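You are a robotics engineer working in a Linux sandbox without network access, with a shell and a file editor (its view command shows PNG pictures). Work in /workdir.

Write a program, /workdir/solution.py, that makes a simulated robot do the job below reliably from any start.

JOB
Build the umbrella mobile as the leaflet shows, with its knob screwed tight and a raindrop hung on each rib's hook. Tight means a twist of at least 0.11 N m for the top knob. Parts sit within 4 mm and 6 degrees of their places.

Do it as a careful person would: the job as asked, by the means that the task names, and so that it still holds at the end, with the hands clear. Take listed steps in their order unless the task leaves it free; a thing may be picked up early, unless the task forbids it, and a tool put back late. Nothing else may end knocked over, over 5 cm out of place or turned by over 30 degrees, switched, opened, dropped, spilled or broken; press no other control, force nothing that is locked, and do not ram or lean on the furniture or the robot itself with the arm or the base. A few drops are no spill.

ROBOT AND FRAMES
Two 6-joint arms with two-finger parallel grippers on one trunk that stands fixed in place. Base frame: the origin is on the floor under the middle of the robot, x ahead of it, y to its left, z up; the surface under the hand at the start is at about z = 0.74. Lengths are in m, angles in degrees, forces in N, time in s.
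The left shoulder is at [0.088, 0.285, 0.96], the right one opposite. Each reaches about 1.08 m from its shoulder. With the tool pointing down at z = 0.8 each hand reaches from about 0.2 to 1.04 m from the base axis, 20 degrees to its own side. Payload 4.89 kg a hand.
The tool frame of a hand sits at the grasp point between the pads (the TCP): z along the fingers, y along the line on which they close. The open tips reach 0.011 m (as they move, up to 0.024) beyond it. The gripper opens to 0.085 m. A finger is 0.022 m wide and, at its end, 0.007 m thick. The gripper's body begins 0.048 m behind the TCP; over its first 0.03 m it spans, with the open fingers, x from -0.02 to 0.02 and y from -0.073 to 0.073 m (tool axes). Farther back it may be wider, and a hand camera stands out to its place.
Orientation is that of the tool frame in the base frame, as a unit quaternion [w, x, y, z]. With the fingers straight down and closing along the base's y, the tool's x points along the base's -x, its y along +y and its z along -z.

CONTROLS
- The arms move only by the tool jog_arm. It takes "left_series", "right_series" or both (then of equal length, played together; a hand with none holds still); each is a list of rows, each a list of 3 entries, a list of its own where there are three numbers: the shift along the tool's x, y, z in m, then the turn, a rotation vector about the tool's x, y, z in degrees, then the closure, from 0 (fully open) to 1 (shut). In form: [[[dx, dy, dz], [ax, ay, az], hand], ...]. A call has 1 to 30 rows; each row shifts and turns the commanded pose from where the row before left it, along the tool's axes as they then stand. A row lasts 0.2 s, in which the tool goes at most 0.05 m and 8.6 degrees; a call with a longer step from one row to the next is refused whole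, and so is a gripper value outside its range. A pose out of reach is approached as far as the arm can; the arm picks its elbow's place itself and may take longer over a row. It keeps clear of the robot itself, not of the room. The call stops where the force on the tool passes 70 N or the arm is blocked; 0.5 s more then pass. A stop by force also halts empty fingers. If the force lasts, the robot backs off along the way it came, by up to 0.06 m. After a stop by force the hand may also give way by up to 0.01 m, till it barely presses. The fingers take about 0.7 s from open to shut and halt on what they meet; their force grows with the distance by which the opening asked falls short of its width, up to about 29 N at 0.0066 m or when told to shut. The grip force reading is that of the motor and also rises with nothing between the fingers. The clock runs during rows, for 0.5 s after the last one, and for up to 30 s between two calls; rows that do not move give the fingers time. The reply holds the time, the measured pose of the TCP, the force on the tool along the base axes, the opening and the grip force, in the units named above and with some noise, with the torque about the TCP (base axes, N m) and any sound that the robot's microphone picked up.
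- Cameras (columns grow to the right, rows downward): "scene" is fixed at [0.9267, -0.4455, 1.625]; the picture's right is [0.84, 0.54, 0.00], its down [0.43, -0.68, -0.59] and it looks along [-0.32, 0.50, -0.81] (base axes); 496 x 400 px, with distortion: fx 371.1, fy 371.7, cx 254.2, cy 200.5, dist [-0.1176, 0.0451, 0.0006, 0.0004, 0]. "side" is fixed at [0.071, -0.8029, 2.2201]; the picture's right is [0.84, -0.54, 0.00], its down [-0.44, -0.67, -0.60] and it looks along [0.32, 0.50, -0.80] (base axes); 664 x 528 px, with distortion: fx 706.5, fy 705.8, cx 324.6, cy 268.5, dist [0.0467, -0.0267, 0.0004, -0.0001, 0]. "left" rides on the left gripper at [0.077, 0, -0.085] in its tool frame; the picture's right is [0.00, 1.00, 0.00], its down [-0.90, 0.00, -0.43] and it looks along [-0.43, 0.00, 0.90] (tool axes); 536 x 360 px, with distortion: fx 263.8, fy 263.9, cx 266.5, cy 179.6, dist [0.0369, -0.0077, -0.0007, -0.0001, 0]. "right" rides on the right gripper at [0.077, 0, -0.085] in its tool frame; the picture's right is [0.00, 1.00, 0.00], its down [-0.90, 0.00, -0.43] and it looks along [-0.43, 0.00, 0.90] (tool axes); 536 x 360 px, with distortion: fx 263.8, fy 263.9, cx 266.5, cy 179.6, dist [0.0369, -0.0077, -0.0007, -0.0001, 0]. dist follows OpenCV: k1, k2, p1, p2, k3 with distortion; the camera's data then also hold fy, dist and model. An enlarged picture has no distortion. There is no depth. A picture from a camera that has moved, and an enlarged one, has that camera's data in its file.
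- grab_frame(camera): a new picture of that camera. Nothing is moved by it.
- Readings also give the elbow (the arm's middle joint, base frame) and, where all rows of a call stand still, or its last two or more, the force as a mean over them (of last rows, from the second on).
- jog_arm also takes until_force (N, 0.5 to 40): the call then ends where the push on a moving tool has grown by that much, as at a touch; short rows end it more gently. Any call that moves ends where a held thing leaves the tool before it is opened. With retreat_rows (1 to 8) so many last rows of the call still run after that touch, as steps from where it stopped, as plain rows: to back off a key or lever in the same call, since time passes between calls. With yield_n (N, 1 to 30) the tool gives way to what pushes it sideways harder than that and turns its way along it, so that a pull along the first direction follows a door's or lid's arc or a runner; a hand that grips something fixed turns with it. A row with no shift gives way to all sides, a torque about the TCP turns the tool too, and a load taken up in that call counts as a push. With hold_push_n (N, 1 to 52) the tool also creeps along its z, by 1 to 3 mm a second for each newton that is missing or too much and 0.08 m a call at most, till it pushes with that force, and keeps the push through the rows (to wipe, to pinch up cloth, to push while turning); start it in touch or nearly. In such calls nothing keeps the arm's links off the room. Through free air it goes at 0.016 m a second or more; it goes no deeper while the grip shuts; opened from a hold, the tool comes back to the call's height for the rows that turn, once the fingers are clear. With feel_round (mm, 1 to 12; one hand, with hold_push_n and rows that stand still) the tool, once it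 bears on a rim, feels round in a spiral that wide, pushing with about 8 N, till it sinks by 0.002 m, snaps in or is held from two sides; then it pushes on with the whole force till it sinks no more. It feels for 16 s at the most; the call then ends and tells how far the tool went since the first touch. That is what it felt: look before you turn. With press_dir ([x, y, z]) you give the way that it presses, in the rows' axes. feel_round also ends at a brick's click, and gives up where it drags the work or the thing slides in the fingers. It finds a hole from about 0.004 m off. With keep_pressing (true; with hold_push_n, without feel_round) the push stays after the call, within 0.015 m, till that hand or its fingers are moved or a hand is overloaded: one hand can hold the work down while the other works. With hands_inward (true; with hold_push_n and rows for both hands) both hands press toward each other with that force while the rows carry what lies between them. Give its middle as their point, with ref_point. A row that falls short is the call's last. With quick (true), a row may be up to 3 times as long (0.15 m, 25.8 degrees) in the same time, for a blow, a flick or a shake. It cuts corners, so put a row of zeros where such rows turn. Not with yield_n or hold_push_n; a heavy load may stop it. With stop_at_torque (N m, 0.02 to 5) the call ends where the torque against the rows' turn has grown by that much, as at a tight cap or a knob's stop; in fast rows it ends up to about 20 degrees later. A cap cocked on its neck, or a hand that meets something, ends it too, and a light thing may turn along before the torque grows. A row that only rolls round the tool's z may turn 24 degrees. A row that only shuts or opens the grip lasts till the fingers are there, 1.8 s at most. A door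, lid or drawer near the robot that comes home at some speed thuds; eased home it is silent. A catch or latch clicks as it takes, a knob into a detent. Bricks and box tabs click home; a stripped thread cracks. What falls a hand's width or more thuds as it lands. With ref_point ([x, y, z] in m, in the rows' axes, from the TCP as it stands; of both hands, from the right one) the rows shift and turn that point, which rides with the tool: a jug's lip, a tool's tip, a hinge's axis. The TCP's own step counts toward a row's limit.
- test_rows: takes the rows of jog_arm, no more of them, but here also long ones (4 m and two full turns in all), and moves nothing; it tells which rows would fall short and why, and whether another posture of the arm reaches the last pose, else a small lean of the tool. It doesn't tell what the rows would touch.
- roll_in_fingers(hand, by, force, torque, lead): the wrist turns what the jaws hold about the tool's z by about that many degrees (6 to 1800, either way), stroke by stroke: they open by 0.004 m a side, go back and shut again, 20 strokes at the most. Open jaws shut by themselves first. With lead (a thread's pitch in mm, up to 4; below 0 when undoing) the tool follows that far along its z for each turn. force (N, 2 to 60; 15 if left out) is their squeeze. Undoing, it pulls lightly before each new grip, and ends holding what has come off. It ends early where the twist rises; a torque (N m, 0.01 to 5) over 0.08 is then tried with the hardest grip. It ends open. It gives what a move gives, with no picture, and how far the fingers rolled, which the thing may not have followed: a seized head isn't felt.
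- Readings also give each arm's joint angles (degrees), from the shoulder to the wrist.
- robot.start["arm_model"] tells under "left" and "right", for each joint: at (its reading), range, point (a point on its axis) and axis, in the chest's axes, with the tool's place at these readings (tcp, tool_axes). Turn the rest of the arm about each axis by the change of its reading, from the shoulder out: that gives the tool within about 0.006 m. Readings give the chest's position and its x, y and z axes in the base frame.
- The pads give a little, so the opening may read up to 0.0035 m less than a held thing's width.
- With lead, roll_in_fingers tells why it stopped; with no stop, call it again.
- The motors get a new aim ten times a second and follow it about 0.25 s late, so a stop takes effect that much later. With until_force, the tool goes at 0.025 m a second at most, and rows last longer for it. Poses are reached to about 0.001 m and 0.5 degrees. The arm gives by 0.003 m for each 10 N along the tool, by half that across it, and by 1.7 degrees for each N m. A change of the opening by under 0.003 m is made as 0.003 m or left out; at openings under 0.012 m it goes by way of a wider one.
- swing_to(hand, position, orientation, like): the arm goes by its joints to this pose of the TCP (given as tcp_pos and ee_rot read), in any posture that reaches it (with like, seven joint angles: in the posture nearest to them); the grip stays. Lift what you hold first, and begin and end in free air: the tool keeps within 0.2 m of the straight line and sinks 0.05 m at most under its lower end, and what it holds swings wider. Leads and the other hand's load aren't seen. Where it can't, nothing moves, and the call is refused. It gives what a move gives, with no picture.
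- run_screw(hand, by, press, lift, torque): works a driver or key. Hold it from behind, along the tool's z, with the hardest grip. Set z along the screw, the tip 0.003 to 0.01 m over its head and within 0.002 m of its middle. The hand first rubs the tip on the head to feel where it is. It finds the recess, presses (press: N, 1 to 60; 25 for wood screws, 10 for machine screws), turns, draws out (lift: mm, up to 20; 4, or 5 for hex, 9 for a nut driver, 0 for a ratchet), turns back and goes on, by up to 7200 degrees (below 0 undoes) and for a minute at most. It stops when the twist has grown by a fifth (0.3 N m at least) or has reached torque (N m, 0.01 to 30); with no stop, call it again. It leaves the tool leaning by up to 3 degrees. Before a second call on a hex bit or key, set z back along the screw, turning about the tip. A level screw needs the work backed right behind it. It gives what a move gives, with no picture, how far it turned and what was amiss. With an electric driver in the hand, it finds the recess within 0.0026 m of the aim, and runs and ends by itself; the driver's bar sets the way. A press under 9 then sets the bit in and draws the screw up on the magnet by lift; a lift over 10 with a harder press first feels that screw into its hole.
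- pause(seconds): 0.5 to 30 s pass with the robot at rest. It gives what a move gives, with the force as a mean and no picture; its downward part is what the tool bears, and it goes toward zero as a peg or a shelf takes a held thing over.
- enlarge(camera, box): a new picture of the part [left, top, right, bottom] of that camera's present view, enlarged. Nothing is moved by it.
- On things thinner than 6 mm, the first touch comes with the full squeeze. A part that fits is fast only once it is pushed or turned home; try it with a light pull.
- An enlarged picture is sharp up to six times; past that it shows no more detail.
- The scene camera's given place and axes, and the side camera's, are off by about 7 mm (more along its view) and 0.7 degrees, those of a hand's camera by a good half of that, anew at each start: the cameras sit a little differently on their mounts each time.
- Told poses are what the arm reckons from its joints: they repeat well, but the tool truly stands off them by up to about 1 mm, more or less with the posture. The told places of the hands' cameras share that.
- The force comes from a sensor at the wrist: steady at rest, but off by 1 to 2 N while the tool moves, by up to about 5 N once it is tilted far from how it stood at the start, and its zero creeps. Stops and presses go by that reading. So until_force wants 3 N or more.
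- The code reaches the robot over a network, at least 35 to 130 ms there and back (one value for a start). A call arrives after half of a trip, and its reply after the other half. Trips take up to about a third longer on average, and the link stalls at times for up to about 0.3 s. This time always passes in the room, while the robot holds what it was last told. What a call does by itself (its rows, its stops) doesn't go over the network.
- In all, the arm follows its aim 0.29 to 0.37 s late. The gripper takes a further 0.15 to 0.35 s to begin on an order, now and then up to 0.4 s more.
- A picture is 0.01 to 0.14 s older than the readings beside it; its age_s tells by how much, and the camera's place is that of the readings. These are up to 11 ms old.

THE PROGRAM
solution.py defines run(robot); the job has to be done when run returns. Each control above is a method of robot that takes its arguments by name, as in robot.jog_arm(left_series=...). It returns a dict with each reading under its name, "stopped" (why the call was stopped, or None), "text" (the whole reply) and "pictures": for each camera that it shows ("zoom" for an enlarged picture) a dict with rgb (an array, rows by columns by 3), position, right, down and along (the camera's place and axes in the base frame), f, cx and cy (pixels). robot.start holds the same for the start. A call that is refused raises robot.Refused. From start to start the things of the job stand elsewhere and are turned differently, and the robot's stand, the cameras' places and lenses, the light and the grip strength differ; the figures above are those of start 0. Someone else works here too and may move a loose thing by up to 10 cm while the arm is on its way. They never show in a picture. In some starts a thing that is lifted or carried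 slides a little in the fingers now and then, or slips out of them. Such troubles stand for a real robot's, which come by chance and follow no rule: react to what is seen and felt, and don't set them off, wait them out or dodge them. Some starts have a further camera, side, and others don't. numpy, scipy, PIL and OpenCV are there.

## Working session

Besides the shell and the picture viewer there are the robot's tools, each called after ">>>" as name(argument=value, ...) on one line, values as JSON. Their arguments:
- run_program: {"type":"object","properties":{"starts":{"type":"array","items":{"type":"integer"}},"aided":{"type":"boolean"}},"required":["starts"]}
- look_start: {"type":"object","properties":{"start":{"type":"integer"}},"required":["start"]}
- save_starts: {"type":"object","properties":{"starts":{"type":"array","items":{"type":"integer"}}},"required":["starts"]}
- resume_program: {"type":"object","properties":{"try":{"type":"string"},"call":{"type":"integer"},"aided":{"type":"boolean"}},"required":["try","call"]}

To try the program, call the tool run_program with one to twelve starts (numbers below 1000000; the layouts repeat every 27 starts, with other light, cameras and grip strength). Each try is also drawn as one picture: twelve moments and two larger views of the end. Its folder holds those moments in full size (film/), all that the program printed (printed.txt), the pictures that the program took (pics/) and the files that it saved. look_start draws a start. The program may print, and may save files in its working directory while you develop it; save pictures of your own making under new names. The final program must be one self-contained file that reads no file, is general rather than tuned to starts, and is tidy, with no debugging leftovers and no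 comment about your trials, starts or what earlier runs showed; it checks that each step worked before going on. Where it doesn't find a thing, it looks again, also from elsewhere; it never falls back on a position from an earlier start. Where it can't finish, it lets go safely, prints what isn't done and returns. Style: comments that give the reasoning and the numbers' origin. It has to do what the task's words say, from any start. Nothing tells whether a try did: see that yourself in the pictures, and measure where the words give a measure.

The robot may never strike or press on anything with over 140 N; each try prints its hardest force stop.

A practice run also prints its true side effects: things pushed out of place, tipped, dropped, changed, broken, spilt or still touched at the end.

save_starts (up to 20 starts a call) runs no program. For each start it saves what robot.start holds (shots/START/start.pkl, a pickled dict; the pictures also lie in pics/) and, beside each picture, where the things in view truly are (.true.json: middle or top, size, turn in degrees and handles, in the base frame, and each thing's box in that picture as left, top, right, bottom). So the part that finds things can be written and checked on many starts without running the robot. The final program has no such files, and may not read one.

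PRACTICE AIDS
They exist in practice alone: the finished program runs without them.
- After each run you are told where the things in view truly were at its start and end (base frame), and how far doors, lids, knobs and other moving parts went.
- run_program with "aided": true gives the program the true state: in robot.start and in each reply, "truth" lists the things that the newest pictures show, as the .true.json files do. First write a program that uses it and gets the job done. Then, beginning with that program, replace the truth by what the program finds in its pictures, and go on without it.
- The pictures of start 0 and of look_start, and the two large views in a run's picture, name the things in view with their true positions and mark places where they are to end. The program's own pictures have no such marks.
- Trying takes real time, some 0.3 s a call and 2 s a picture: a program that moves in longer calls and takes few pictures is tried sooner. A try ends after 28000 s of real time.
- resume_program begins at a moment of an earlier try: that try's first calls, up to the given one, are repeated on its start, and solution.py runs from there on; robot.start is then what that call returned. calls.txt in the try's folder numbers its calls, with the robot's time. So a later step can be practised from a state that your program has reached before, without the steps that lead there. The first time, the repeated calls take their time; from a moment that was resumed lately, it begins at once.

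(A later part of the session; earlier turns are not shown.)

View /workdir/v/a.png

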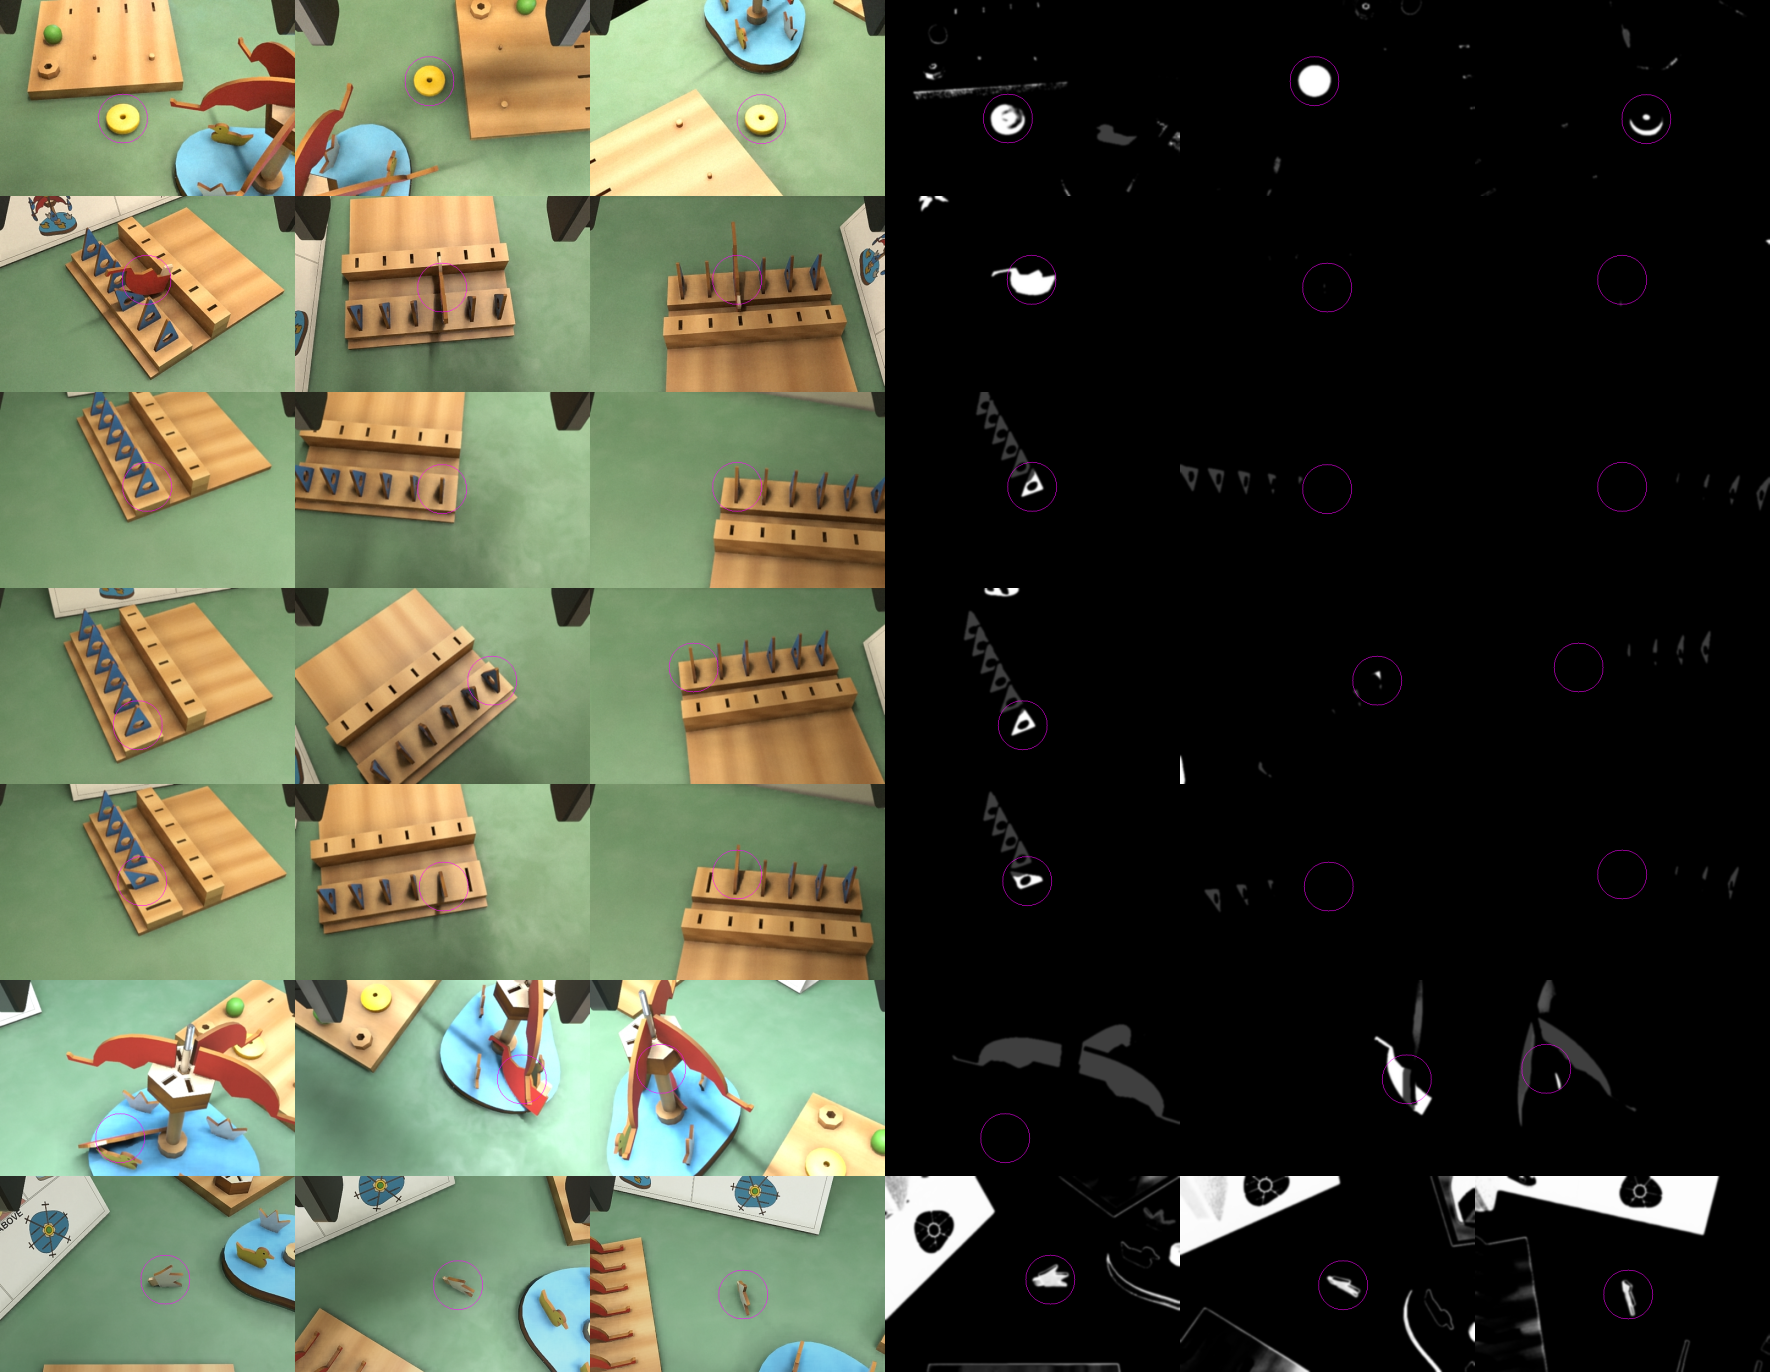

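```bash
cd /workdir && wc -l src/*.py && cat src/00_head.py src/10_frames.py src/20_vision.py
```

```text
    19 src/00_head.py
    90 src/10_frames.py
   301 src/20_vision.py
   241 src/30_parts.py
   167 src/35_grips.py
   190 src/40_arm.py
   397 src/50_bench.py
   578 src/60_job.py
  1983 total
"""Builds the umbrella mobile in the leaflet's order: ducks and splashes into the base, then mast,
hub, six ribs, cap and knob, and last a raindrop on each rib's hook.

Everything is found in the hands' cameras. The hand on the side of a part's holder fetches it, the
other hand's camera measures how it sits in the fingers, and it is lowered into place by feel and
looked at. A part that has slipped away is sought, pinched however it lies and, if need be, passed
from hand to hand till it is held the right way up.
"""

from dataclasses import dataclass
from itertools import combinations, groupby

import cv2
import numpy as np
from scipy import ndimage
from scipy.spatial import KDTree
from scipy.spatial.distance import cdist
from scipy.spatial.transform import Rotation

MM = 0.001


# ---------------------------------------------------------------------------
# Frames. A pose is a 4 x 4 matrix in metres; angles are in degrees.
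# ---------------------------------------------------------------------------

def shift(x=0.0, y=0.0, z=0.0):
    T = np.eye(4)
    T[:3, 3] = x, y, z
    return T


def turn(x=0.0, y=0.0, z=0.0):
    """A turn by the rotation vector (x, y, z)."""
    T = np.eye(4)
    T[:3, :3] = cv2.Rodrigues(np.radians([x, y, z]).astype(float))[0]
    return T


def nudge(v):
    """A small change of pose: three shifts in mm, then three turns in degrees."""
    return shift(*(np.asarray(v[:3]) * MM)) @ turn(*v[3:6])


def as_nudge(T):
    return np.r_[T[:3, 3] / MM, Rotation.from_matrix(T[:3, :3]).as_rotvec(degrees=True)]


def inv(T):
    return np.linalg.inv(T)


def carry(T, points):
    return np.asarray(points, float) @ T[:3, :3].T + T[:3, 3]


def place(T):
    return T[:3, 3].copy()


def yaw_of(T):
    return np.degrees(np.arctan2(T[1, 0], T[0, 0]))


def bearing(v):
    return np.degrees(np.arctan2(v[1], v[0]))


def wrap(angle, period=360.0):
    return (angle + period / 2) % period - period / 2


def upright(p, yaw):
    return shift(*p) @ turn(z=yaw)


def unit(v):
    return v / np.maximum(np.linalg.norm(v, axis=-1, keepdims=True), 1e-12)


def framed(origin, y, z):
    """The pose at origin with this y axis and its z axis as near to the given one as can be."""
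    T = shift(*origin)
    x = unit(np.cross(y, z))
    T[:3, :3] = np.c_[x, unit(y), np.cross(x, unit(y))]
    return T


def at(x=0.0, y=0.0, z=0.0):
    """A shift in mm."""
    return shift(x * MM, y * MM, z * MM)


def raised(T, mm):
    return at(z=mm) @ T


def at_height(T, z):
    return shift(z=z - T[2, 3]) @ T


def about(point, T):
    """The turn T, made about this point."""
    return shift(*point) @ T @ shift(*-np.asarray(point))


def gap(A, B):
    """How far two poses are apart, in mm and in degrees."""
    return np.linalg.norm(as_nudge(inv(A) @ B).reshape(2, 3), axis=1)


# ---------------------------------------------------------------------------
# Vision. Every part has a face of one colour and a known outline. The outline
# is laid into the picture, the nearest border of that colour is sought along
# each normal, and the pose is solved for by least squares.
# ---------------------------------------------------------------------------

class View:
    """An enlarged, hence undistorted, picture with the camera's pose."""

    def __init__(self, picture, offset, mount):
        axes = np.array([picture[k] for k in ("right", "down", "along")], float).T
        self.told = shift(*picture["position"])
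        self.told[:3, :3] = Rotation.from_matrix(axes).as_matrix()
        self.pose = offset @ self.told @ mount
        self.back = inv(self.pose)
        self.f = float(picture["f"])
        self.centre = np.array([picture["cx"], picture["cy"]], float)
        self.rgb = cv2.GaussianBlur(np.asarray(picture["rgb"], np.float32), (0, 0), 0.7)
        self.size = np.array(self.rgb.shape[1::-1])

    def displace(self, step):
        self.pose = shift(*step) @ self.pose
        self.back = inv(self.pose)

    def pixels(self, points):
        """Where points, given in the camera's frame, lie in the picture."""
        return self.centre + self.f * points[..., :2] / np.maximum(points[..., 2:], 0.01)

    def project(self, points):
        return self.pixels(carry(self.back, points))

    def shows(self, pixels, margin=2):
        return np.all((pixels >= margin) & (pixels <= self.size - 1 - margin), axis=-1)

    def under(self, image, points):
        """What an image of this picture's size holds where these points lie."""
        u, v = np.moveaxis(np.clip(self.project(points) + 0.5, 0, self.size - 1).astype(int), -1, 0)
        return image[v, u]

    def covered(self, points, spacing):
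        """The pixels that a body covers, given as points on its surface this far (mm) apart."""
        mask = np.zeros(self.size[::-1], np.uint8)
        pixels = self.project(points)
        u, v = np.round(pixels[self.shows(pixels, 0)]).astype(int).T
        mask[v, u] = 1
        reach = int(spacing * MM * self.f / max(np.median(carry(self.back, points)[:, 2]), 0.1)) + 1
        return cv2.dilate(mask, np.ones((2 * reach + 1, 2 * reach + 1), np.uint8)) > 0

    def colours(self, pixels):
        return cv2.remap(self.rgb, pixels.astype(np.float32), None, cv2.INTER_LINEAR,
                         borderMode=cv2.BORDER_REPLICATE)


def tint(rgb):
    """Red and blue against green, which shade leaves alone, and the brightness; all as logs."""
    r, g, b = np.moveaxis(np.log(rgb + 12.0), -1, 0)
    return np.stack([r - g, b - g, (r + g + b) / 3], -1)


class Paint:
    """A colour, as ranges of red against green, blue against green and blue against red."""

    def __init__(self, rg=(-9, 9), bg=(-9, 9), br=(-9, 9)):
        self.low, self.high = np.array([rg, bg, br], float).T

    def member(self, rgb):
        t = tint(rgb)
        t[..., 2] = t[..., 1] - t[..., 0]
        return np.clip(0.5 + np.minimum(t - self.low, self.high - t).min(-1) / 0.12, 0, 1)

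    def likeness(self, lines):
        """As member, narrowed to the tone that the inner halves of these lines have in this light."""
        like, t = self.member(lines), tint(lines)
        half = lines.shape[1] // 2
        inner = t[:, :half][like[:, :half] > 0.5]
        if len(inner) < 10:
            return 0 * like
        return like * np.exp(-0.5 * np.sum(((t - np.median(inner, 0)) / [0.25, 0.25, 0.7]) ** 2, -1))


class Outline:
    """Points along the border of a face, with the border's direction and the way out of the face."""

    def __init__(self, points, along, outward, paint):
        self.points, self.along, self.outward, self.paint = points, along, outward, paint

    def seen_from(self, eye):
        return self


def flat_outline(corners, frame, paint, spacing=1.5, hole=False, skip=()):
    """The outline of a polygon (mm) in the x-y plane of frame, less the sides named in skip."""
    corners = np.asarray(corners, float)
    ends = np.roll(corners, -1, axis=0)
    area = np.sum(corners[:, 0] * ends[:, 1] - corners[:, 1] * ends[:, 0])
    side = np.sign(area) * (-1 if hole else 1)
    points, along = [], []
    for i, (a, b) in enumerate(zip(corners, ends)):
        n = 0 if i in skip else int(round(np.linalg.norm(b - a) / spacing))
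        for s in (np.arange(n) + 0.5) / max(n, 1):
            points.append([*(a + s * (b - a)) * MM, 0])
            along.append([*unit(b - a), 0])
    along = np.array(along)
    outward = side * np.cross(along, [0, 0, 1])
    R = frame[:3, :3]
    return Outline(carry(frame, points), along @ R.T, outward @ R.T, paint)


def joined(*outlines):
    fields = [np.concatenate([getattr(o, k) for o in outlines]) for k in ("points", "along", "outward")]
    return Outline(*fields, outlines[0].paint)


class Slab:
    """A part with two parallel faces. The one toward the camera is the one seen."""

    def __init__(self, back, front, normal):
        self.faces, self.normal, self.paint = (back, front), np.array(normal), front.paint
        self.points = np.concatenate([back.points, front.points])

    def seen_from(self, eye):
        return self.faces[int((eye - self.points.mean(0)) @ self.normal > 0)]


class Silhouette:
    """A convex body, given by its corners (mm). Its outline depends on where it is seen from."""

    def __init__(self, corners, paint, spacing=1.0, bores=(), behind=False):
        self.points, self.paint, self.spacing = np.asarray(corners, float) * MM, paint, spacing * MM
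        self.bores = bores                  # the outlines of holes in its ends: they tell which way is up
        self.sign = -1 if behind else 1     # behind: the paint is not the body's, but that of what it hides

    def seen_from(self, eye):
        middle = self.points.mean(0)
        ahead = unit(middle - eye)
        across = np.linalg.svd(ahead[None])[2][1:]
        rays = self.points - eye
        flat = 1000 * (rays @ across.T) / (rays @ ahead)[:, None]
        rim = self.points[cv2.convexHull(flat.astype(np.float32), returnPoints=False)[:, 0]]
        sides = np.roll(rim, -1, axis=0) - rim
        lengths = np.linalg.norm(sides, axis=1)
        ends = np.cumsum(lengths)
        walked = np.arange(0, ends[-1], self.spacing)
        i = np.searchsorted(ends, walked)
        along = unit(sides)[i]
        points = rim[i] + along * (walked - ends[i] + lengths[i])[:, None]
        outward = unit(np.cross(along, points - eye))
        outward *= self.sign * np.sign(np.sum(outward * (points - middle), axis=1))[:, None]
        return joined(Outline(points, along, outward, self.paint),
                      *[bore for bore in self.bores if ahead[2] * np.sign(middle[2] - bore.points[0, 2]) > 0.3])


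def normals_in_picture(view, T, outline):
    """An outline's pixels and outward normals; T is the part's pose in the camera's frame."""
    at = view.pixels(carry(T, outline.points))
    along = unit(view.pixels(carry(T, outline.points + 1e-4 * outline.along)) - at)
    out = view.pixels(carry(T, outline.points + 1e-4 * outline.outward)) - at
    normal = along[:, ::-1] * [1, -1]
    return at, normal * np.sign(np.sum(normal * out, axis=1))[:, None]


def find_borders(view, at, normal, paint, reach):
    """How far out along each normal the paint ends (pixels), and how clearly (0 to 1)."""
    steps = np.arange(-reach - 5, reach + 6)
    line = at[:, None] + steps[None, :, None] * normal[:, None]
    side = normal[:, None, ::-1] * [1, -1]
    rgb = (view.colours(line) + view.colours(line + side) + view.colours(line - side)) / 3
    like = paint.likeness(rgb) * view.shows(line)
    slope = np.linalg.norm(rgb[:, 2:] - rgb[:, :-2], axis=-1)
    contrast = slope / (np.linalg.norm(rgb[:, 1:-1], axis=-1) + 30)
    k = np.arange(5, len(steps) - 5)
    here, before, after = slope[:, k - 1], slope[:, k - 2], slope[:, k]
    inside = np.maximum(like[:, k - 2], like[:, k - 3])
    outside = np.minimum(like[:, k + 2], like[:, k + 3])
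    # A step of 12 % over two pixels is well above the grain and counts in full.
    score = np.minimum(contrast[:, k - 1] / 0.12, 1) * np.maximum(inside - 0.8 * outside, 0)
    score *= (here >= before) & (here > after) & view.shows(line[:, k + 3])
    best = np.argmax(score * np.exp(-0.5 * (steps[k] / (0.8 * reach)) ** 2), axis=1)
    pick = np.arange(len(at)), best
    bend = np.minimum(before[pick] - 2 * here[pick] + after[pick], -1e-6)
    return steps[k][best] + np.clip(0.5 * (before[pick] - after[pick]) / bend, -0.5, 0.5), score[pick]


def fit(sights, poses, spread, reaches=(6, 3, 1.5, 0.8), start=None):
    """Fits outlines to pictures.

    sights lists (view, outline) pairs; poses(x) gives, for each, the part's pose in the
    camera's frame. spread says how far each unknown may lie from zero, reaches how far
    (mm) borders are sought in each round. Returns x and, for each sight, the share of
    the outline that was found where x puts it.
    """
    spread = np.asarray(spread, float)
    x = np.zeros(len(spread)) if start is None else np.array(start, float)
    for reach in reaches:
        found = []
        for (view, model), T in zip(sights, poses(x)):
            outline = model.seen_from(place(inv(T)))
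            at, normal = normals_in_picture(view, T, outline)
            scale = view.f * MM / max(np.median(carry(T, outline.points)[:, 2]), 0.02)
            offset, score = find_borders(view, at, normal, outline.paint, int(max(reach * scale, 3)))
            found.append((view, outline.points, at + offset[:, None] * normal, normal, score, scale))

        def misses(x):
            return [np.sum((view.pixels(carry(T, points)) - border) * normal, axis=1)
                    for (view, points, border, normal, _, _), T in zip(found, poses(x))]

        for tight in (1.0, 0.6, 0.35, 0.35):
            miss = misses(x)
            # Points far off are other edges and get no say. Neighbours share their errors,
            # so a point is trusted to about a pixel only, not to the tenth that it repeats to.
            weight = np.concatenate([s[4] / (1 + (m / max(0.5 * tight * reach * s[5], 0.7)) ** 2) ** 2
                                     for s, m in zip(found, miss)])
            miss = np.concatenate(miss)
            J = np.stack([np.concatenate(misses(x + 1e-3 * e)) - miss for e in np.eye(len(x))], 1) / 1e-3
            H = J.T @ (weight[:, None] * J) + np.diag(spread ** -2)
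            x = x - np.linalg.solve(H, J.T @ (weight * miss) + x / spread ** 2)
    shares = [np.mean((s[4] > 0.25) & (np.abs(m) < max(0.25 * s[5], 1.0))) for s, m in zip(found, misses(x))]
    return x, np.array(shares)


def refit(views, models, T, spread, reaches=(5, 2.5, 1.2, 0.8), start=None, within=None):
    """The pose near T at which the models best fit the views, and the shares found, view by model.

    spread holds how far it may shift (mm) and turn (degrees), in T's axes; zero holds it fixed.
    within gives each model's pose in T, and start a first guess at the change.
    """
    free = np.flatnonzero(spread)
    within = [np.eye(4)] * len(models) if within is None else within

    def moved(x):
        return T @ nudge(np.eye(6)[:, free] @ x)

    def poses(x):
        now = moved(x)
        return [view.back @ now @ inner for view in views for inner in within]

    x, shares = fit([(view, model) for view in views for model in models], poses,
                    np.asarray(spread)[free], reaches, None if start is None else np.asarray(start)[free])
    return moved(x), shares.reshape(len(views), -1)


def evidence(views, models, T, shares):
    """Weighs poses that show different outlines: points found count for a pose, points missing against it."""
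    sizes = np.array([[len(model.seen_from(carry(inv(T), place(view.pose))).points) for model in models] for view in views])
    return np.sum((shares - 0.25) * sizes)


def search(view, patches, level, around, half, cell, yaws):
    """Where a level pattern of coloured patches best matches the picture, with no first guess.

    patches lists (paint, height in mm over level, corners in mm). The picture is laid flat at
    each patch's height, in cells of the given size up to half from around. A patch scores by its
    paint inside it, less that in a band round it. Returns a pose for each yaw, the best one first.
    """
    n = int(half / cell)
    grid = np.stack(np.meshgrid(*[np.arange(-n, n + 1) * cell] * 2), -1) + around[:2]
    maps = []
    for paint, height, _ in patches:
        at = view.project(np.dstack([grid, np.full(grid.shape[:2], level + height * MM)]))
        maps.append((paint.member(view.colours(at)) * view.shows(at)).astype(np.float32))
    k = int(max(np.linalg.norm(corners, axis=1).max() for _, _, corners in patches) * MM / cell) + 5
    found = []
    for yaw in yaws:
        score = 0
        for flat, (_, _, corners) in zip(maps, patches):
            inside = np.zeros((2 * k + 1, 2 * k + 1), np.uint8)
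            turned = corners @ turn(z=yaw)[:2, :2].T * MM / cell + k
            cv2.fillPoly(inside, [np.round(turned * 16).astype(np.int32)], 1, shift=4)
            band = cv2.dilate(inside, np.ones((7, 7), np.uint8)) - inside
            stencil = (inside / inside.sum() - band / band.sum()).astype(np.float32)
            score = score + cv2.filter2D(flat, -1, stencil, borderType=cv2.BORDER_CONSTANT) / len(patches)
        found.append((score.max(), upright([*grid[np.unravel_index(score.argmax(), score.shape)], level], yaw)))
    return [T for _, T in sorted(found, key=lambda option: -option[0])]


def match(views, masks, probes, weights, around, rng, keep=40):
    """Poses, in any attitude, that lay a part on the masks of all views at once, best first.

    probes are points of the part, with weights above zero, and points just off it, with weights
    below. Random poses around the given place are scored, and the best ones climb on in ever
    smaller random steps.
    """
    middle = probes[weights > 0].mean(0)

    def score(R, p):
        points = (probes - middle) @ R.transpose(0, 2, 1) + p[:, None]
        return sum(view.under(mask, points) @ weights for view, mask in zip(views, masks)) / len(views)

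    R, p = Rotation.random(4000, random_state=rng).as_matrix(), around + rng.normal(0, 7 * MM, (4000, 3))
    best = np.argsort(-score(R, p))[:keep]
    R, p = R[best], p[best]
    for step in np.geomspace(1, 0.15, 16):
        change = rng.normal(0, step, (keep, 40, 6)) * (np.arange(40) > 0)[:, None]
        turns = Rotation.from_rotvec(15 * change[..., 3:].reshape(-1, 3), degrees=True).as_matrix()
        R, p = turns @ np.repeat(R, 40, axis=0), (p[:, None] + 5 * MM * change[..., :3]).reshape(-1, 3)
        scores = score(R, p)
        best = 40 * np.arange(keep) + scores.reshape(keep, 40).argmax(1)
        R, p = R[best], p[best]
    return [framed(p[i], R[i, :, 1], R[i, :, 2]) @ shift(*-middle) for i in np.argsort(-scores[best])]
```

```bash
cd /workdir && cat src/30_parts.py src/35_grips.py
```

```text
# ---------------------------------------------------------------------------
# The kit. Sizes are in mm, measured in enlarged pictures of the parts; the
# colour ranges leave room for shade, colour cast and overexposure.
# ---------------------------------------------------------------------------

def ngon(n, radius, first=0.0):
    a = np.radians(first + np.arange(n) * 360 / n)
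    return radius * np.c_[np.cos(a), np.sin(a)]


def hexagon(across_flats):
    """With flats facing along x."""
    return ngon(6, across_flats / np.sqrt(3), 30)


def box(length, width, x=0.0, y=0.0):
    return np.array([(-1, -1), (1, -1), (1, 1), (-1, 1)]) * [length / 2, width / 2] + [x, y]


def mirrored(half):
    return np.r_[half, np.array(half)[::-1] * (-1, 1)]


def stack(*layers):
    """The corners of a body from its layers, each a polygon and a height."""
    return np.concatenate([np.c_[corners, np.full(len(corners), z)] for corners, z in layers])


def lathe(*profile):
    return stack(*[(ngon(32, radius), z) for radius, z in profile])


def filled(corners, spacing, inset=0.0):
    """A grid of points within a polygon."""
    grid = np.stack(np.meshgrid(*map(np.arange, corners.min(0), corners.max(0), [spacing] * 2)), -1).reshape(-1, 2)
    return grid[[cv2.pointPolygonTest(np.float32(corners), tuple(point), True) >= inset for point in grid]]


def prism(corners, low, high, spacing=2.0):
    """Points (m) all over an upright prism."""
    rim = flat_outline(corners, LEVEL, None, spacing * 0.75).points[:, :2] / MM
    face = filled(corners, spacing)
    walls = [(rim, z) for z in np.linspace(low, high, int((high - low) / spacing) + 1)]
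    return stack((face, low), *walls, (face, high)) * MM


def turned(*profile):
    """Points (m) all over a body of revolution, whose profile runs upward."""
    radii, heights = np.array(profile, float).T
    walls = [(np.interp(z, heights, radii), z) for z in np.linspace(heights[0], heights[-1], int(np.ptp(heights)) + 1)]
    return np.r_[lathe(*walls), stack(*[(filled(ngon(32, radii[i]), 2.5), heights[i]) for i in (0, -1)])] * MM


BLUE = Paint(br=(0.2, 9), bg=(-0.08, 9))
WOOD = Paint(br=(-1.2, -0.25), rg=(0.0, 0.6))
PALE_WOOD = Paint(br=(-0.75, 0.05), rg=(-0.06, 0.4))
RED = Paint(rg=(0.62, 9))
YELLOW = Paint(rg=(-0.12, 0.5), bg=(-9, -0.62))
GREEN = Paint(rg=(-9, -0.08), bg=(-9, -0.45))
GREY = Paint(rg=(-0.11, 0.3), bg=(-0.35, 0.15))

LEVEL = np.eye(4)
DOWN = np.diag([-1.0, 1.0, -1.0, 1.0])      # the tool with its fingers straight down


@dataclass
class Board:
    """One of the three things that stand on the table. Its origin is on its top."""
    height: float
    corners: np.ndarray
    outline: object
    patches: list         # its look from above, for search
    solid: np.ndarray


# The base is a puddle with a collar for the mast at its origin; x points to its narrow end.
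_a = np.radians(np.arange(0, 360, 3))
PUDDLE = ngon(120, 1) * (88 + 8.9 * np.cos(2 * _a) + 6.03 * np.cos(3 * _a) - 5.06 * np.sin(3 * _a))[:, None]
DUCK_SLOTS = [(46, -42), (-48, -42)]
SPLASH_SLOTS = [(52, 34), (-52, 34)]
BASE_TOP = joined(flat_outline(PUDDLE, LEVEL, BLUE, 2.5),
                  *[flat_outline(box(length, 5.7, *slot), LEVEL, BLUE, hole=True)
                    for length, slots in ((25.8, DUCK_SLOTS), (15.8, SPLASH_SLOTS)) for slot in slots])
MAST_STORE, CAP_STORE, KNOB_STORE = (-66, 79), (-43.4, 17.4), (0.7, 79.7)
TRAY, RACK = box(200, 216), box(230, 220)
BOARDS = {
    "base": Board(22, PUDDLE, BASE_TOP, [(BLUE, 0, PUDDLE)],
                  np.r_[prism(PUDDLE, -22, 0, 2.5), prism(ngon(12, 17.1), 0, 14)]),
    "tray": Board(20, TRAY, Silhouette(stack((TRAY, 0), (TRAY, -20)), WOOD, 3.0),
                  [(WOOD, 0, TRAY)] * 2 + [(YELLOW, 8, ngon(16, 22) + CAP_STORE), (GREEN, 14, ngon(16, 12) + KNOB_STORE)],
                  np.r_[prism(TRAY, -20, 0, 2.5), prism(ngon(12, 15.5) + MAST_STORE, 0, 11)]),
    "rack": Board(8, RACK, Silhouette(stack((RACK, 0), (RACK, -8)), WOOD, 3.0),
                  [(Paint(br=(-9, -0.25), rg=(0.0, 9)), 0, RACK), (RED, 45, box(70, 200, 18)), (BLUE, 32, box(28, 200, -78))],
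                  np.r_[prism(RACK, -8, 0, 2.5), prism(box(50, 220, -78), 0, 14, 2.5), prism(box(26, 220, -8), 0, 34, 2.5)]),
}


@dataclass(eq=False)
class Kind:
    """A kind of part, described with z up as it stands in the mobile."""
    name: str
    models: list          # what a camera sees of it
    solid: np.ndarray     # points all over it
    probes: tuple         # points on it and just off it, for match
    axes: np.ndarray      # the directions in which fingers can close on it
    grips: list           # tool poses from which it can be built in
    width: float          # between the pads in those grips, mm
    depth: float          # how far it goes in, mm
    period: int           # a turn about z after which it looks the same
    aspects: list         # its pose as it is and, if that looks much the same, upside down

    @property
    def flat(self):
        return self.width == 4

    def alike(self, A, B):
        """Whether it fills the same place, to 4 mm and 12 degrees, at both poses."""
        between, middle = inv(A) @ B, self.solid.mean(0)
        return (np.linalg.norm(carry(between, middle) - middle) < 4 * MM and between[2, 2] > np.cos(np.radians(12))
                and (self is MAST or abs(wrap(yaw_of(between), self.period)) < 12))


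def grips(tcp, yaws, pitches=(0, 12, -12, 25, -25)):
    """Grips from above, with the tool also leaning about the middle of the pads."""
    return [turn(z=yaw) @ at(*tcp) @ DOWN @ about([0, 0, 0.015], turn(y=pitch)) @ turn(z=side)
            for pitch in pitches for yaw in yaws for side in (0, 180)]


def plate(name, corners, paint, tcp, period, tab=None, hole=None):
    """A part of 4 mm plywood in its x-z plane: painted faces, a bare tab (middle, width, length) below."""
    corners, standing = np.array(corners, float), turn(x=90)
    faces = [joined(*[flat_outline(rim, at(y=y) @ standing, paint, 1.0, hole=rim is hole)
                      for rim in (corners, hole) if rim is not None]) for y in (-2, 2)]
    pieces = [corners] + ([box(tab[1], tab[2], tab[0], -tab[2] / 2)] if tab else [])
    solid = carry(standing, np.concatenate([prism(piece, -2, 2) for piece in pieces]))
    inside = filled(corners, np.sqrt(cv2.contourArea(np.float32(corners)) / 100), 1)
    if hole is not None:
        inside = inside[np.linalg.norm(inside - hole.mean(0), axis=1) > 8]
    probes = (carry(standing, stack((inside, 0)) * MM), (faces[0].points + 3.5 * MM * faces[0].outward)[::4] * [1, 0, 1])
    axes = np.r_[[(0, 1, 0)], carry(standing, stack((ngon(36, 1)[:18], 0)))]
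    return Kind(name, [Slab(*faces, (0, 1, 0))], solid, probes, axes, grips(tcp, [0]), 4, tab[2] if tab else 0, period, [LEVEL])


def body(name, models, solid, probes, tcp_height, width, depth, period):
    """A part that is hexagonal or round about z."""
    yaws, heights = range(0, 180, period), models[0].points[:, 2]
    upside_down = about([0, 0, (heights.min() + heights.max()) / 2], turn(x=180))
    return Kind(name, models, solid, probes, np.array([turn(z=yaw)[:3, 0] for yaw in yaws]),
                grips((0, 0, tcp_height), [yaw + 90 for yaw in yaws]), width, depth, period, [LEVEL, upside_down])


def thinned(solid):
    """Probes for a body of one colour: a hundred points just under its surface, and none beside it."""
    return 0.1 * solid.mean(0) + 0.9 * solid[::len(solid) // 100], np.zeros((0, 3))


# The fingertips end 24.5 mm beyond the TCP. The grips put them about 4 mm over the shoulder of a
# plate, 8 mm over a drop's hole and just over the underside of cap and knob.

# Ducks and splashes: origin on the shoulder, in the middle of the tab.
DUCK = plate("duck", [(-15.2, 0), (15.2, 0), (19.7, 4.5), (20.7, 9.5), (18.4, 15), (13.7, 18.6), (17, 21), (18.8, 23.6),
                      (26.9, 26.5), (18.7, 29.3), (16.9, 32.9), (14.2, 34.7), (11, 35.3), (7.8, 34.7), (5.1, 32.9),
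                      (3.3, 30.2), (2.7, 27), (4.2, 21.6), (-2.5, 21.9), (-8.9, 20.9), (-14.2, 18.5), (-25.8, 24.9),
                      (-20.7, 9.1), (-19.3, 3.8)], YELLOW, (1, 0, 30), 360, tab=(0, 24, 11.5))
SPLASH = plate("splash", mirrored([(13.6, 0), (15.3, 9.5), (23.3, 27.3), (22, 28.8), (8.7, 19.9), (1.2, 36)]),
               GREY, (0, 0, 32), 180, tab=(0, 14, 11.5))

# A rib: origin where the mast's axis meets the hub's top; x toward the hook.
RIB = plate("rib", [(8, 0), (32, 0), (36, -6), (46, -15), (60, -10), (74, -13), (84, -25), (115, -25), (116, -17.5),
                    (113, -17.5), (110, -21), (88, -21), (86.5, -10.5), (82.5, -0.7), (76.5, 7.8), (68, 15.7),
                    (58, 22.1), (47.5, 26.5), (35, 29.2), (22, 30), (8, 30)], RED, (27, 0, 29.5), 360, tab=(17.5, 13.4, 16))

# A drop: origin in the middle of its lower edge. It hangs across the middle of its rib's hook.
DROP = plate("drop", mirrored([(7, 0), (12, 3.2), (15.7, 8.5), (17, 14.5), (16.6, 19), (1.2, 66)]),
             BLUE, (0, 0, 71), 180, hole=ngon(8, 7.9, 22.5) + (0, 30.7))
ON_HOOK = at(103.5, 0, -59) @ turn(z=90)

# The mast: origin at its foot, a hexagon. The shaft carries another for the hub, then a threaded rod.
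SHAFT, ROD = [(8, 23.5), (8, 125.5)], [(3, 149.5), (3, 203.5)]
MAST = body("mast", [Silhouette(lathe(*SHAFT), WOOD, 1.5), Silhouette(lathe(*ROD), GREY, 2.0),
                     Silhouette(stack((hexagon(10), 0), (hexagon(10), 18)), WOOD, 1.0)],
            np.r_[prism(hexagon(10), 0, 23.5), turned(*SHAFT)[::3], prism(hexagon(10), 125.5, 149.5), turned(*ROD)[::5]],
            thinned(np.r_[turned(*SHAFT), turned((5, 0), (5, 149.5))]), 158, 10, 23.5, 60)

# The hub: origin on its top, which has six slots; the underside is plain. Only these two faces are pale.
HUB_FACE = joined(flat_outline(hexagon(56), LEVEL, PALE_WOOD, 1.0),
                  *[flat_outline(box(15.2, 5.7, 17.5), turn(z=a), PALE_WOOD, 1.0, hole=True) for a in range(0, 360, 60)])
HUB_RIM = flat_outline(hexagon(63), LEVEL, None, 5).points
HUB = body("hub", [Slab(flat_outline(hexagon(56), at(z=-24), PALE_WOOD, 1.0), HUB_FACE, (0, 0, 1))],
           prism(hexagon(56), -24, 0), (stack((filled(hexagon(56), 5, 1.5), 0)) * MM, HUB_RIM), 8, 56, 78, 60)


def knurl(name, profile, paint, holes, tcp_height, width, depth):
    """Cap or knob: origin on the underside, in the bore, which shows at the heights given as holes."""
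    bores = [flat_outline(ngon(16, 3.4), at(z=z), paint, 0.9, hole=True) for z in holes]
    solid = turned(*profile)
    return body(name, [Silhouette(lathe(*profile), paint, bores=bores)], solid, thinned(solid), tcp_height, width, depth, 15)


CAP = knurl("cap", [(21.8, 0), (21.8, 8.3), (14, 12.8), (4, 14.3)], YELLOW, (0, 14.3), 23.5, 43, 23)
KNOB = knurl("knob", [(8, 0), (11, 2), (13.3, 7), (13.4, 17), (9.9, 23.3), (6.4, 25.2)], GREEN, (0,), 28.5, 25.5, 9)
# From whatever side, the knob's outline is within 1.5 mm of this ball's.
BALL = Silhouette(lathe(*ngon(24, 14.2, -90)[:13]), GREEN)

# Heights over the base's top.
MAST_FOOT, HUB_TOP, CAP_SEAT, KNOB_SEAT = -9.5, 140, 171.5, 185


@dataclass(eq=False)
class Part:
    kind: Kind
    number: int
    holder: str               # "tray" or "rack"
    store: np.ndarray         # its pose in the holder
    frame: str                # "base", or "top" for what the mast carries
    site: np.ndarray          # its pose in that frame, once built in
    state: str = "stored"     # or "held", "placed", "built", "lost", "loose"
    pose: np.ndarray = None   # in the tool's frame while held; else where it was last known to be
    play: tuple = None        # how far it may sit off that pose in the fingers, in the tool's axes
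    jams: int = 0             # how often it has not gone home
    misses: int = 0           # how often it has not been got hold of where it lies

    def __str__(self):
        return f"{self.kind.name} {self.number or ''}".strip()


def kit():
    """The parts in the order of building. Opposite ribs follow each other, which keeps the mast upright."""
    spokes = [at(z=HUB_TOP) @ turn(z=a) for a in (0, 180, 60, 240, 120, 300)]
    return [
        *[Part(DUCK, i + 1, "tray", at(68.5, -82 + 46 * i), "base", at(*slot)) for i, slot in enumerate(DUCK_SLOTS)],
        *[Part(SPLASH, i + 1, "tray", at(68.5, 9.5 + 46 * i), "base", at(*slot)) for i, slot in enumerate(SPLASH_SLOTS)],
        Part(MAST, 0, "tray", at(*MAST_STORE, -12.5), "base", at(z=MAST_FOOT)),
        Part(HUB, 0, "tray", at(-52, -68, 24), "top", at(z=HUB_TOP)),
        *[Part(RIB, i + 1, "rack", at(-25.2, -90 + 36 * i, 35) @ turn(y=3.4), "top", spoke) for i, spoke in enumerate(spokes)],
        Part(CAP, 0, "tray", at(*CAP_STORE, 0.5), "top", at(z=CAP_SEAT)),
        Part(KNOB, 0, "tray", at(*KNOB_STORE), "top", at(z=KNOB_SEAT)),
        *[Part(DROP, i + 1, "rack", at(-78.2, -90 + 36 * i, 0.3), "top", spoke @ ON_HOOK) for i, spoke in enumerate(spokes)],
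    ]


# ---------------------------------------------------------------------------
# Grips on a part that lies anyhow. Lengths are in mm, in the tool's axes.
# ---------------------------------------------------------------------------

def fingertips(opening):
    """How far the tips reach beyond the TCP: the fingers swing forward as they shut."""
    return np.interp(opening, (0, 25, 44, 56, 85), (24.5, 24.3, 22.3, 20.1, 11))


def opening_for(width):
    """6 mm of room on either side, for what the pictures may be off by."""
    return min(width + 12, 85)


def gripper(shut, opened):
    """Boxes round the gripper as it closes, the same on both sides of y = 0.

    Each is x from, x to, y from, y to, z from, z to, and the margin to be kept beside it.
    """
    tip, inner, outer = fingertips(shut), shut / 2, opened / 2
    return [(-11, 11, inner, outer + 7, tip - 6, tip, 1.5),                  # pad
            (-11, 11, inner, outer + 12, tip - 38, tip - 6, 1.5),            # finger
            (-15, 15, inner, min(outer + 42, 73), -48, tip - 38, 3),         # knuckle
            (-20, 20, 0, 73, -98, -48, 4),                                   # linkage
            (40, 100, 0, 20, -125, -80, 6),                                  # camera
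            (-45, 45, 0, 45, -250, -98, 6)]                                  # body and wrist


def gripper_points(width):
    """Points (m) all over a gripper that holds something this wide, and then lets go of it."""
    half = np.concatenate([prism(box(x1 - x0, y1 - y0, (x0 + x1) / 2, (y0 + y1) / 2), z0, z1, 2 * margin)
                           for x0, x1, y0, y1, z0, z1, margin in gripper(width, width + 8)])
    return np.r_[half, half * [1, -1, 1]]


def pad(side, paint):
    """The pad on this side of a plate, as it shows against the plate's paint. Its corners are rounded."""
    face = mirrored([(7.5, 24.5), (10, 23.5), (11, 21), (11, -5)])
    return Silhouette([(x, side * y, z) for x, z in face for y in (2, 9)], paint, 0.5, behind=True)


def room(points, width, opened=None):
    """How much farther the gripper can go along its z before it meets one of the points.

    Below zero it could not have come this far. A point in a box's margin may pass the box's front
    by 4 mm, so that the surface on which a part lies does not keep a leaning finger off it.
    """
    x, y, z = points[:, 0], np.abs(points[:, 1]), points[:, 2]
    free = 99.0
    for x0, x1, y0, y1, _, front, margin in gripper(width, opening_for(width) if opened is None else opened):
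        beside = np.maximum(np.maximum(x0 - x, x - x1), np.maximum(y0 - y, y - y1))
        near = beside < margin
        free = np.min(z[near] - front + 4 * (beside[near] > 0), initial=free)
    return free


def bite(points, x, tip):
    """Where pads, with their middle at x and their end at tip, close on a body along y.

    Returns the middle, the width and how poor the hold is, from 0 to 1; None if it would not hold.
    The pads have to bear at least 2 mm in from their edges, or on a slope of under 18 degrees,
    and on places that face each other to within 20 degrees: friction covers both with ease.
    """
    inset = np.minimum(11 - np.abs(points[:, 0] - x), tip - points[:, 2])
    under, core = points[inset >= 0, 1], points[inset >= 2]
    if len(core) < 4 or not 3.5 < np.ptp(under) < 70:
        return None
    low, high = core[:, 1].min(), core[:, 1].max()
    a, b = core[core[:, 1] < low + 0.4, ::2], core[core[:, 1] > high - 0.4, ::2]
    skew = np.linalg.norm(np.maximum(np.maximum(a.min(0) - b.max(0), b.min(0) - a.max(0)), 0))
    poor = max(max(under.max() - high, low - under.min()) / 0.65, skew / (0.36 * np.ptp(under)))
    # A hold on a mere corner can twist; one along 8 mm or more cannot.
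    short = 1 - min(np.linalg.norm(np.ptp(a, axis=0)), np.linalg.norm(np.ptp(b, axis=0)), 8) / 8
    return None if poor > 1 else ((low + high) / 2, np.ptp(under), (poor + short) / 2)


def pinches(kind, down, obstacles):
    """Lists (cost, tool pose, width) for grips that come from within 55 degrees of the way down.

    All is in the part's frame. The grips from which it can be built in cost least.
    """
    found, middle = [], kind.solid.mean(0)

    def lean(T):
        return np.degrees(np.arccos(np.clip(T[:3, 2] @ down, -1, 1)))

    for grip in kind.grips:
        short = -room(carry(inv(grip), obstacles) / MM, kind.width) if lean(grip) < 55 else 99
        if short < (6 if kind.flat else 1.5):
            found.append(((lean(grip) / 35) ** 2 + 10 * (1 + grip[2, 2]), grip @ at(z=-max(short, 0)), kind.width))
    # A plate that lies about level is pinched by its edges with both fingertips at the same height:
    # its tilt is known to 3 degrees only, enough for one of them to miss an edge of 4 mm.
    level = kind.flat and abs(down[1]) > np.cos(np.radians(20))
    axes = unit(kind.axes[1:] - np.outer(kind.axes[1:] @ down, down)) if level else kind.axes
    frames = [framed(middle, axis, down) @ turn(y=pitch)
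              for axis in axes if abs(axis @ down) < 0.8 for pitch in range(-45, 46, 15)]
    for F in (F @ turn(z=side) for F in frames if lean(F) < 55 for side in (0, 180)):
        own, rest = carry(inv(F), kind.solid) / MM, carry(inv(F), obstacles) / MM
        for x in np.arange(own[:, 0].min(), own[:, 0].max(), 4):
            depths = own[np.abs(own[:, 0] - x) < 11, 2]
            # The tips go 6 mm past the part's middle, if the palm, 66 mm or more behind them, allows.
            tip = min((depths.min() + depths.max()) / 2 + 6, own[np.abs(own[:, 0] - x) < 22, 2].min() + 62)
            for _ in range(3):
                hold = bite(own, x, tip)
                if hold is None:
                    break
                y, width, poor = hold
                tcp = np.array([x, y, tip - fingertips(width)])
                free = room(rest - tcp, width)
                if free > -0.1:
                    # The knob can only be righted by leaning the hand, so it is best taken from its top's side.
                    cost = 2 + (lean(F) / 35) ** 2 + 2 * poor + (x / 35) ** 2 + 8 * (1 + F[2, 2]) * (kind is KNOB)
                    found.append((cost, F @ at(*tcp), width))
                    break
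                tip += free
    return found


def drags(solid, obstacles, rng):
    """Lists (cost, tool pose, way in m) for drawing a part along by 4 cm with the shut fingertips on it.

    All is in the base frame. The more room there is round the part afterwards, the less it costs.
    """
    found, middle = [], solid.mean(0)
    walls = obstacles[obstacles[:, 2] > solid[:, 2].min() + 2 * MM]
    for point in rng.choice(solid, 1500):
        lean, (leaning, yaw, heading) = rng.choice((0, 0, 25, 50)), rng.uniform(0, 360, 3)
        T = upright(point, leaning) @ turn(y=lean) @ turn(z=yaw) @ DOWN @ at(z=-fingertips(0))
        own, way = carry(inv(T), solid) / MM, carry(turn(z=heading), (0.04, 0, 0))
        # The very tips have to meet the part first, and well before anything else.
        reach = own[(np.abs(own[:, 0]) < 8) & (np.abs(own[:, 1]) < 5), 2].min() - fingertips(0)
        T = T @ at(z=reach)
        if room(own - (0, 0, reach), 0, 0) > -1.5 and all(
                room(carry(inv(shift(*way * s) @ T), obstacles) / MM, 0, 4) > 2 for s in (0, 1, 0.5, 0.25, 0.75)):
            clear = np.linalg.norm((walls - middle - way)[:, :2], axis=1).min(initial=0.08) / MM
            # Held ahead of its middle, the part trails behind the fingers; held elsewhere, it swings round.
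            off = (point - middle)[:2] / MM
            found.append((lean / 4 - clear + np.linalg.norm(off - unit(way[:2]) * np.linalg.norm(off)) / 3, T, way))
    return found


def run_up(T):
    """Where the hand begins its way along the fingers to T: above the mobile or well beside it."""
    return T @ at(z=-min(250, 110 / max(np.hypot(T[0, 2], T[1, 2]), 0.1)))


def workable(kind, grip):
    """Whether the part can be built in from this grip. It may have slid out or turned somewhat."""
    tips = np.abs([as_nudge(inv(usual @ at(z=15)) @ grip @ at(z=15) @ at(z=10)) for usual in kind.grips])
    return bool(np.any(np.all(tips < (14, 6, 14.5, 10, 10, 12), axis=1)))


def passes(kind, grip, width, thorough=True):
    """Lists (cost, tool pose, width) for the other hand, while one holds the part by this grip.

    The two tools meet at about a right angle, so that both arms can come from above.
    """
    held_by, z = carry(grip, gripper_points(width)), grip[:3, 2]
    found = [(10 * (1 + usual[2, 2]), usual, kind.width) for usual in kind.grips
             if abs(usual[:3, 2] @ z) < 0.65 and room(carry(inv(usual), held_by) / MM, kind.width) > 2]
    if thorough and not found:
        for a in range(0, 360, 90):
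            down = (grip @ turn(z=a))[:3, 0]
            found += [(cost + 2 * T[2, 2], T, w) for cost, T, w in pinches(kind, down, held_by) if abs(T[:3, 2] @ z) < 0.5]
    return found
```

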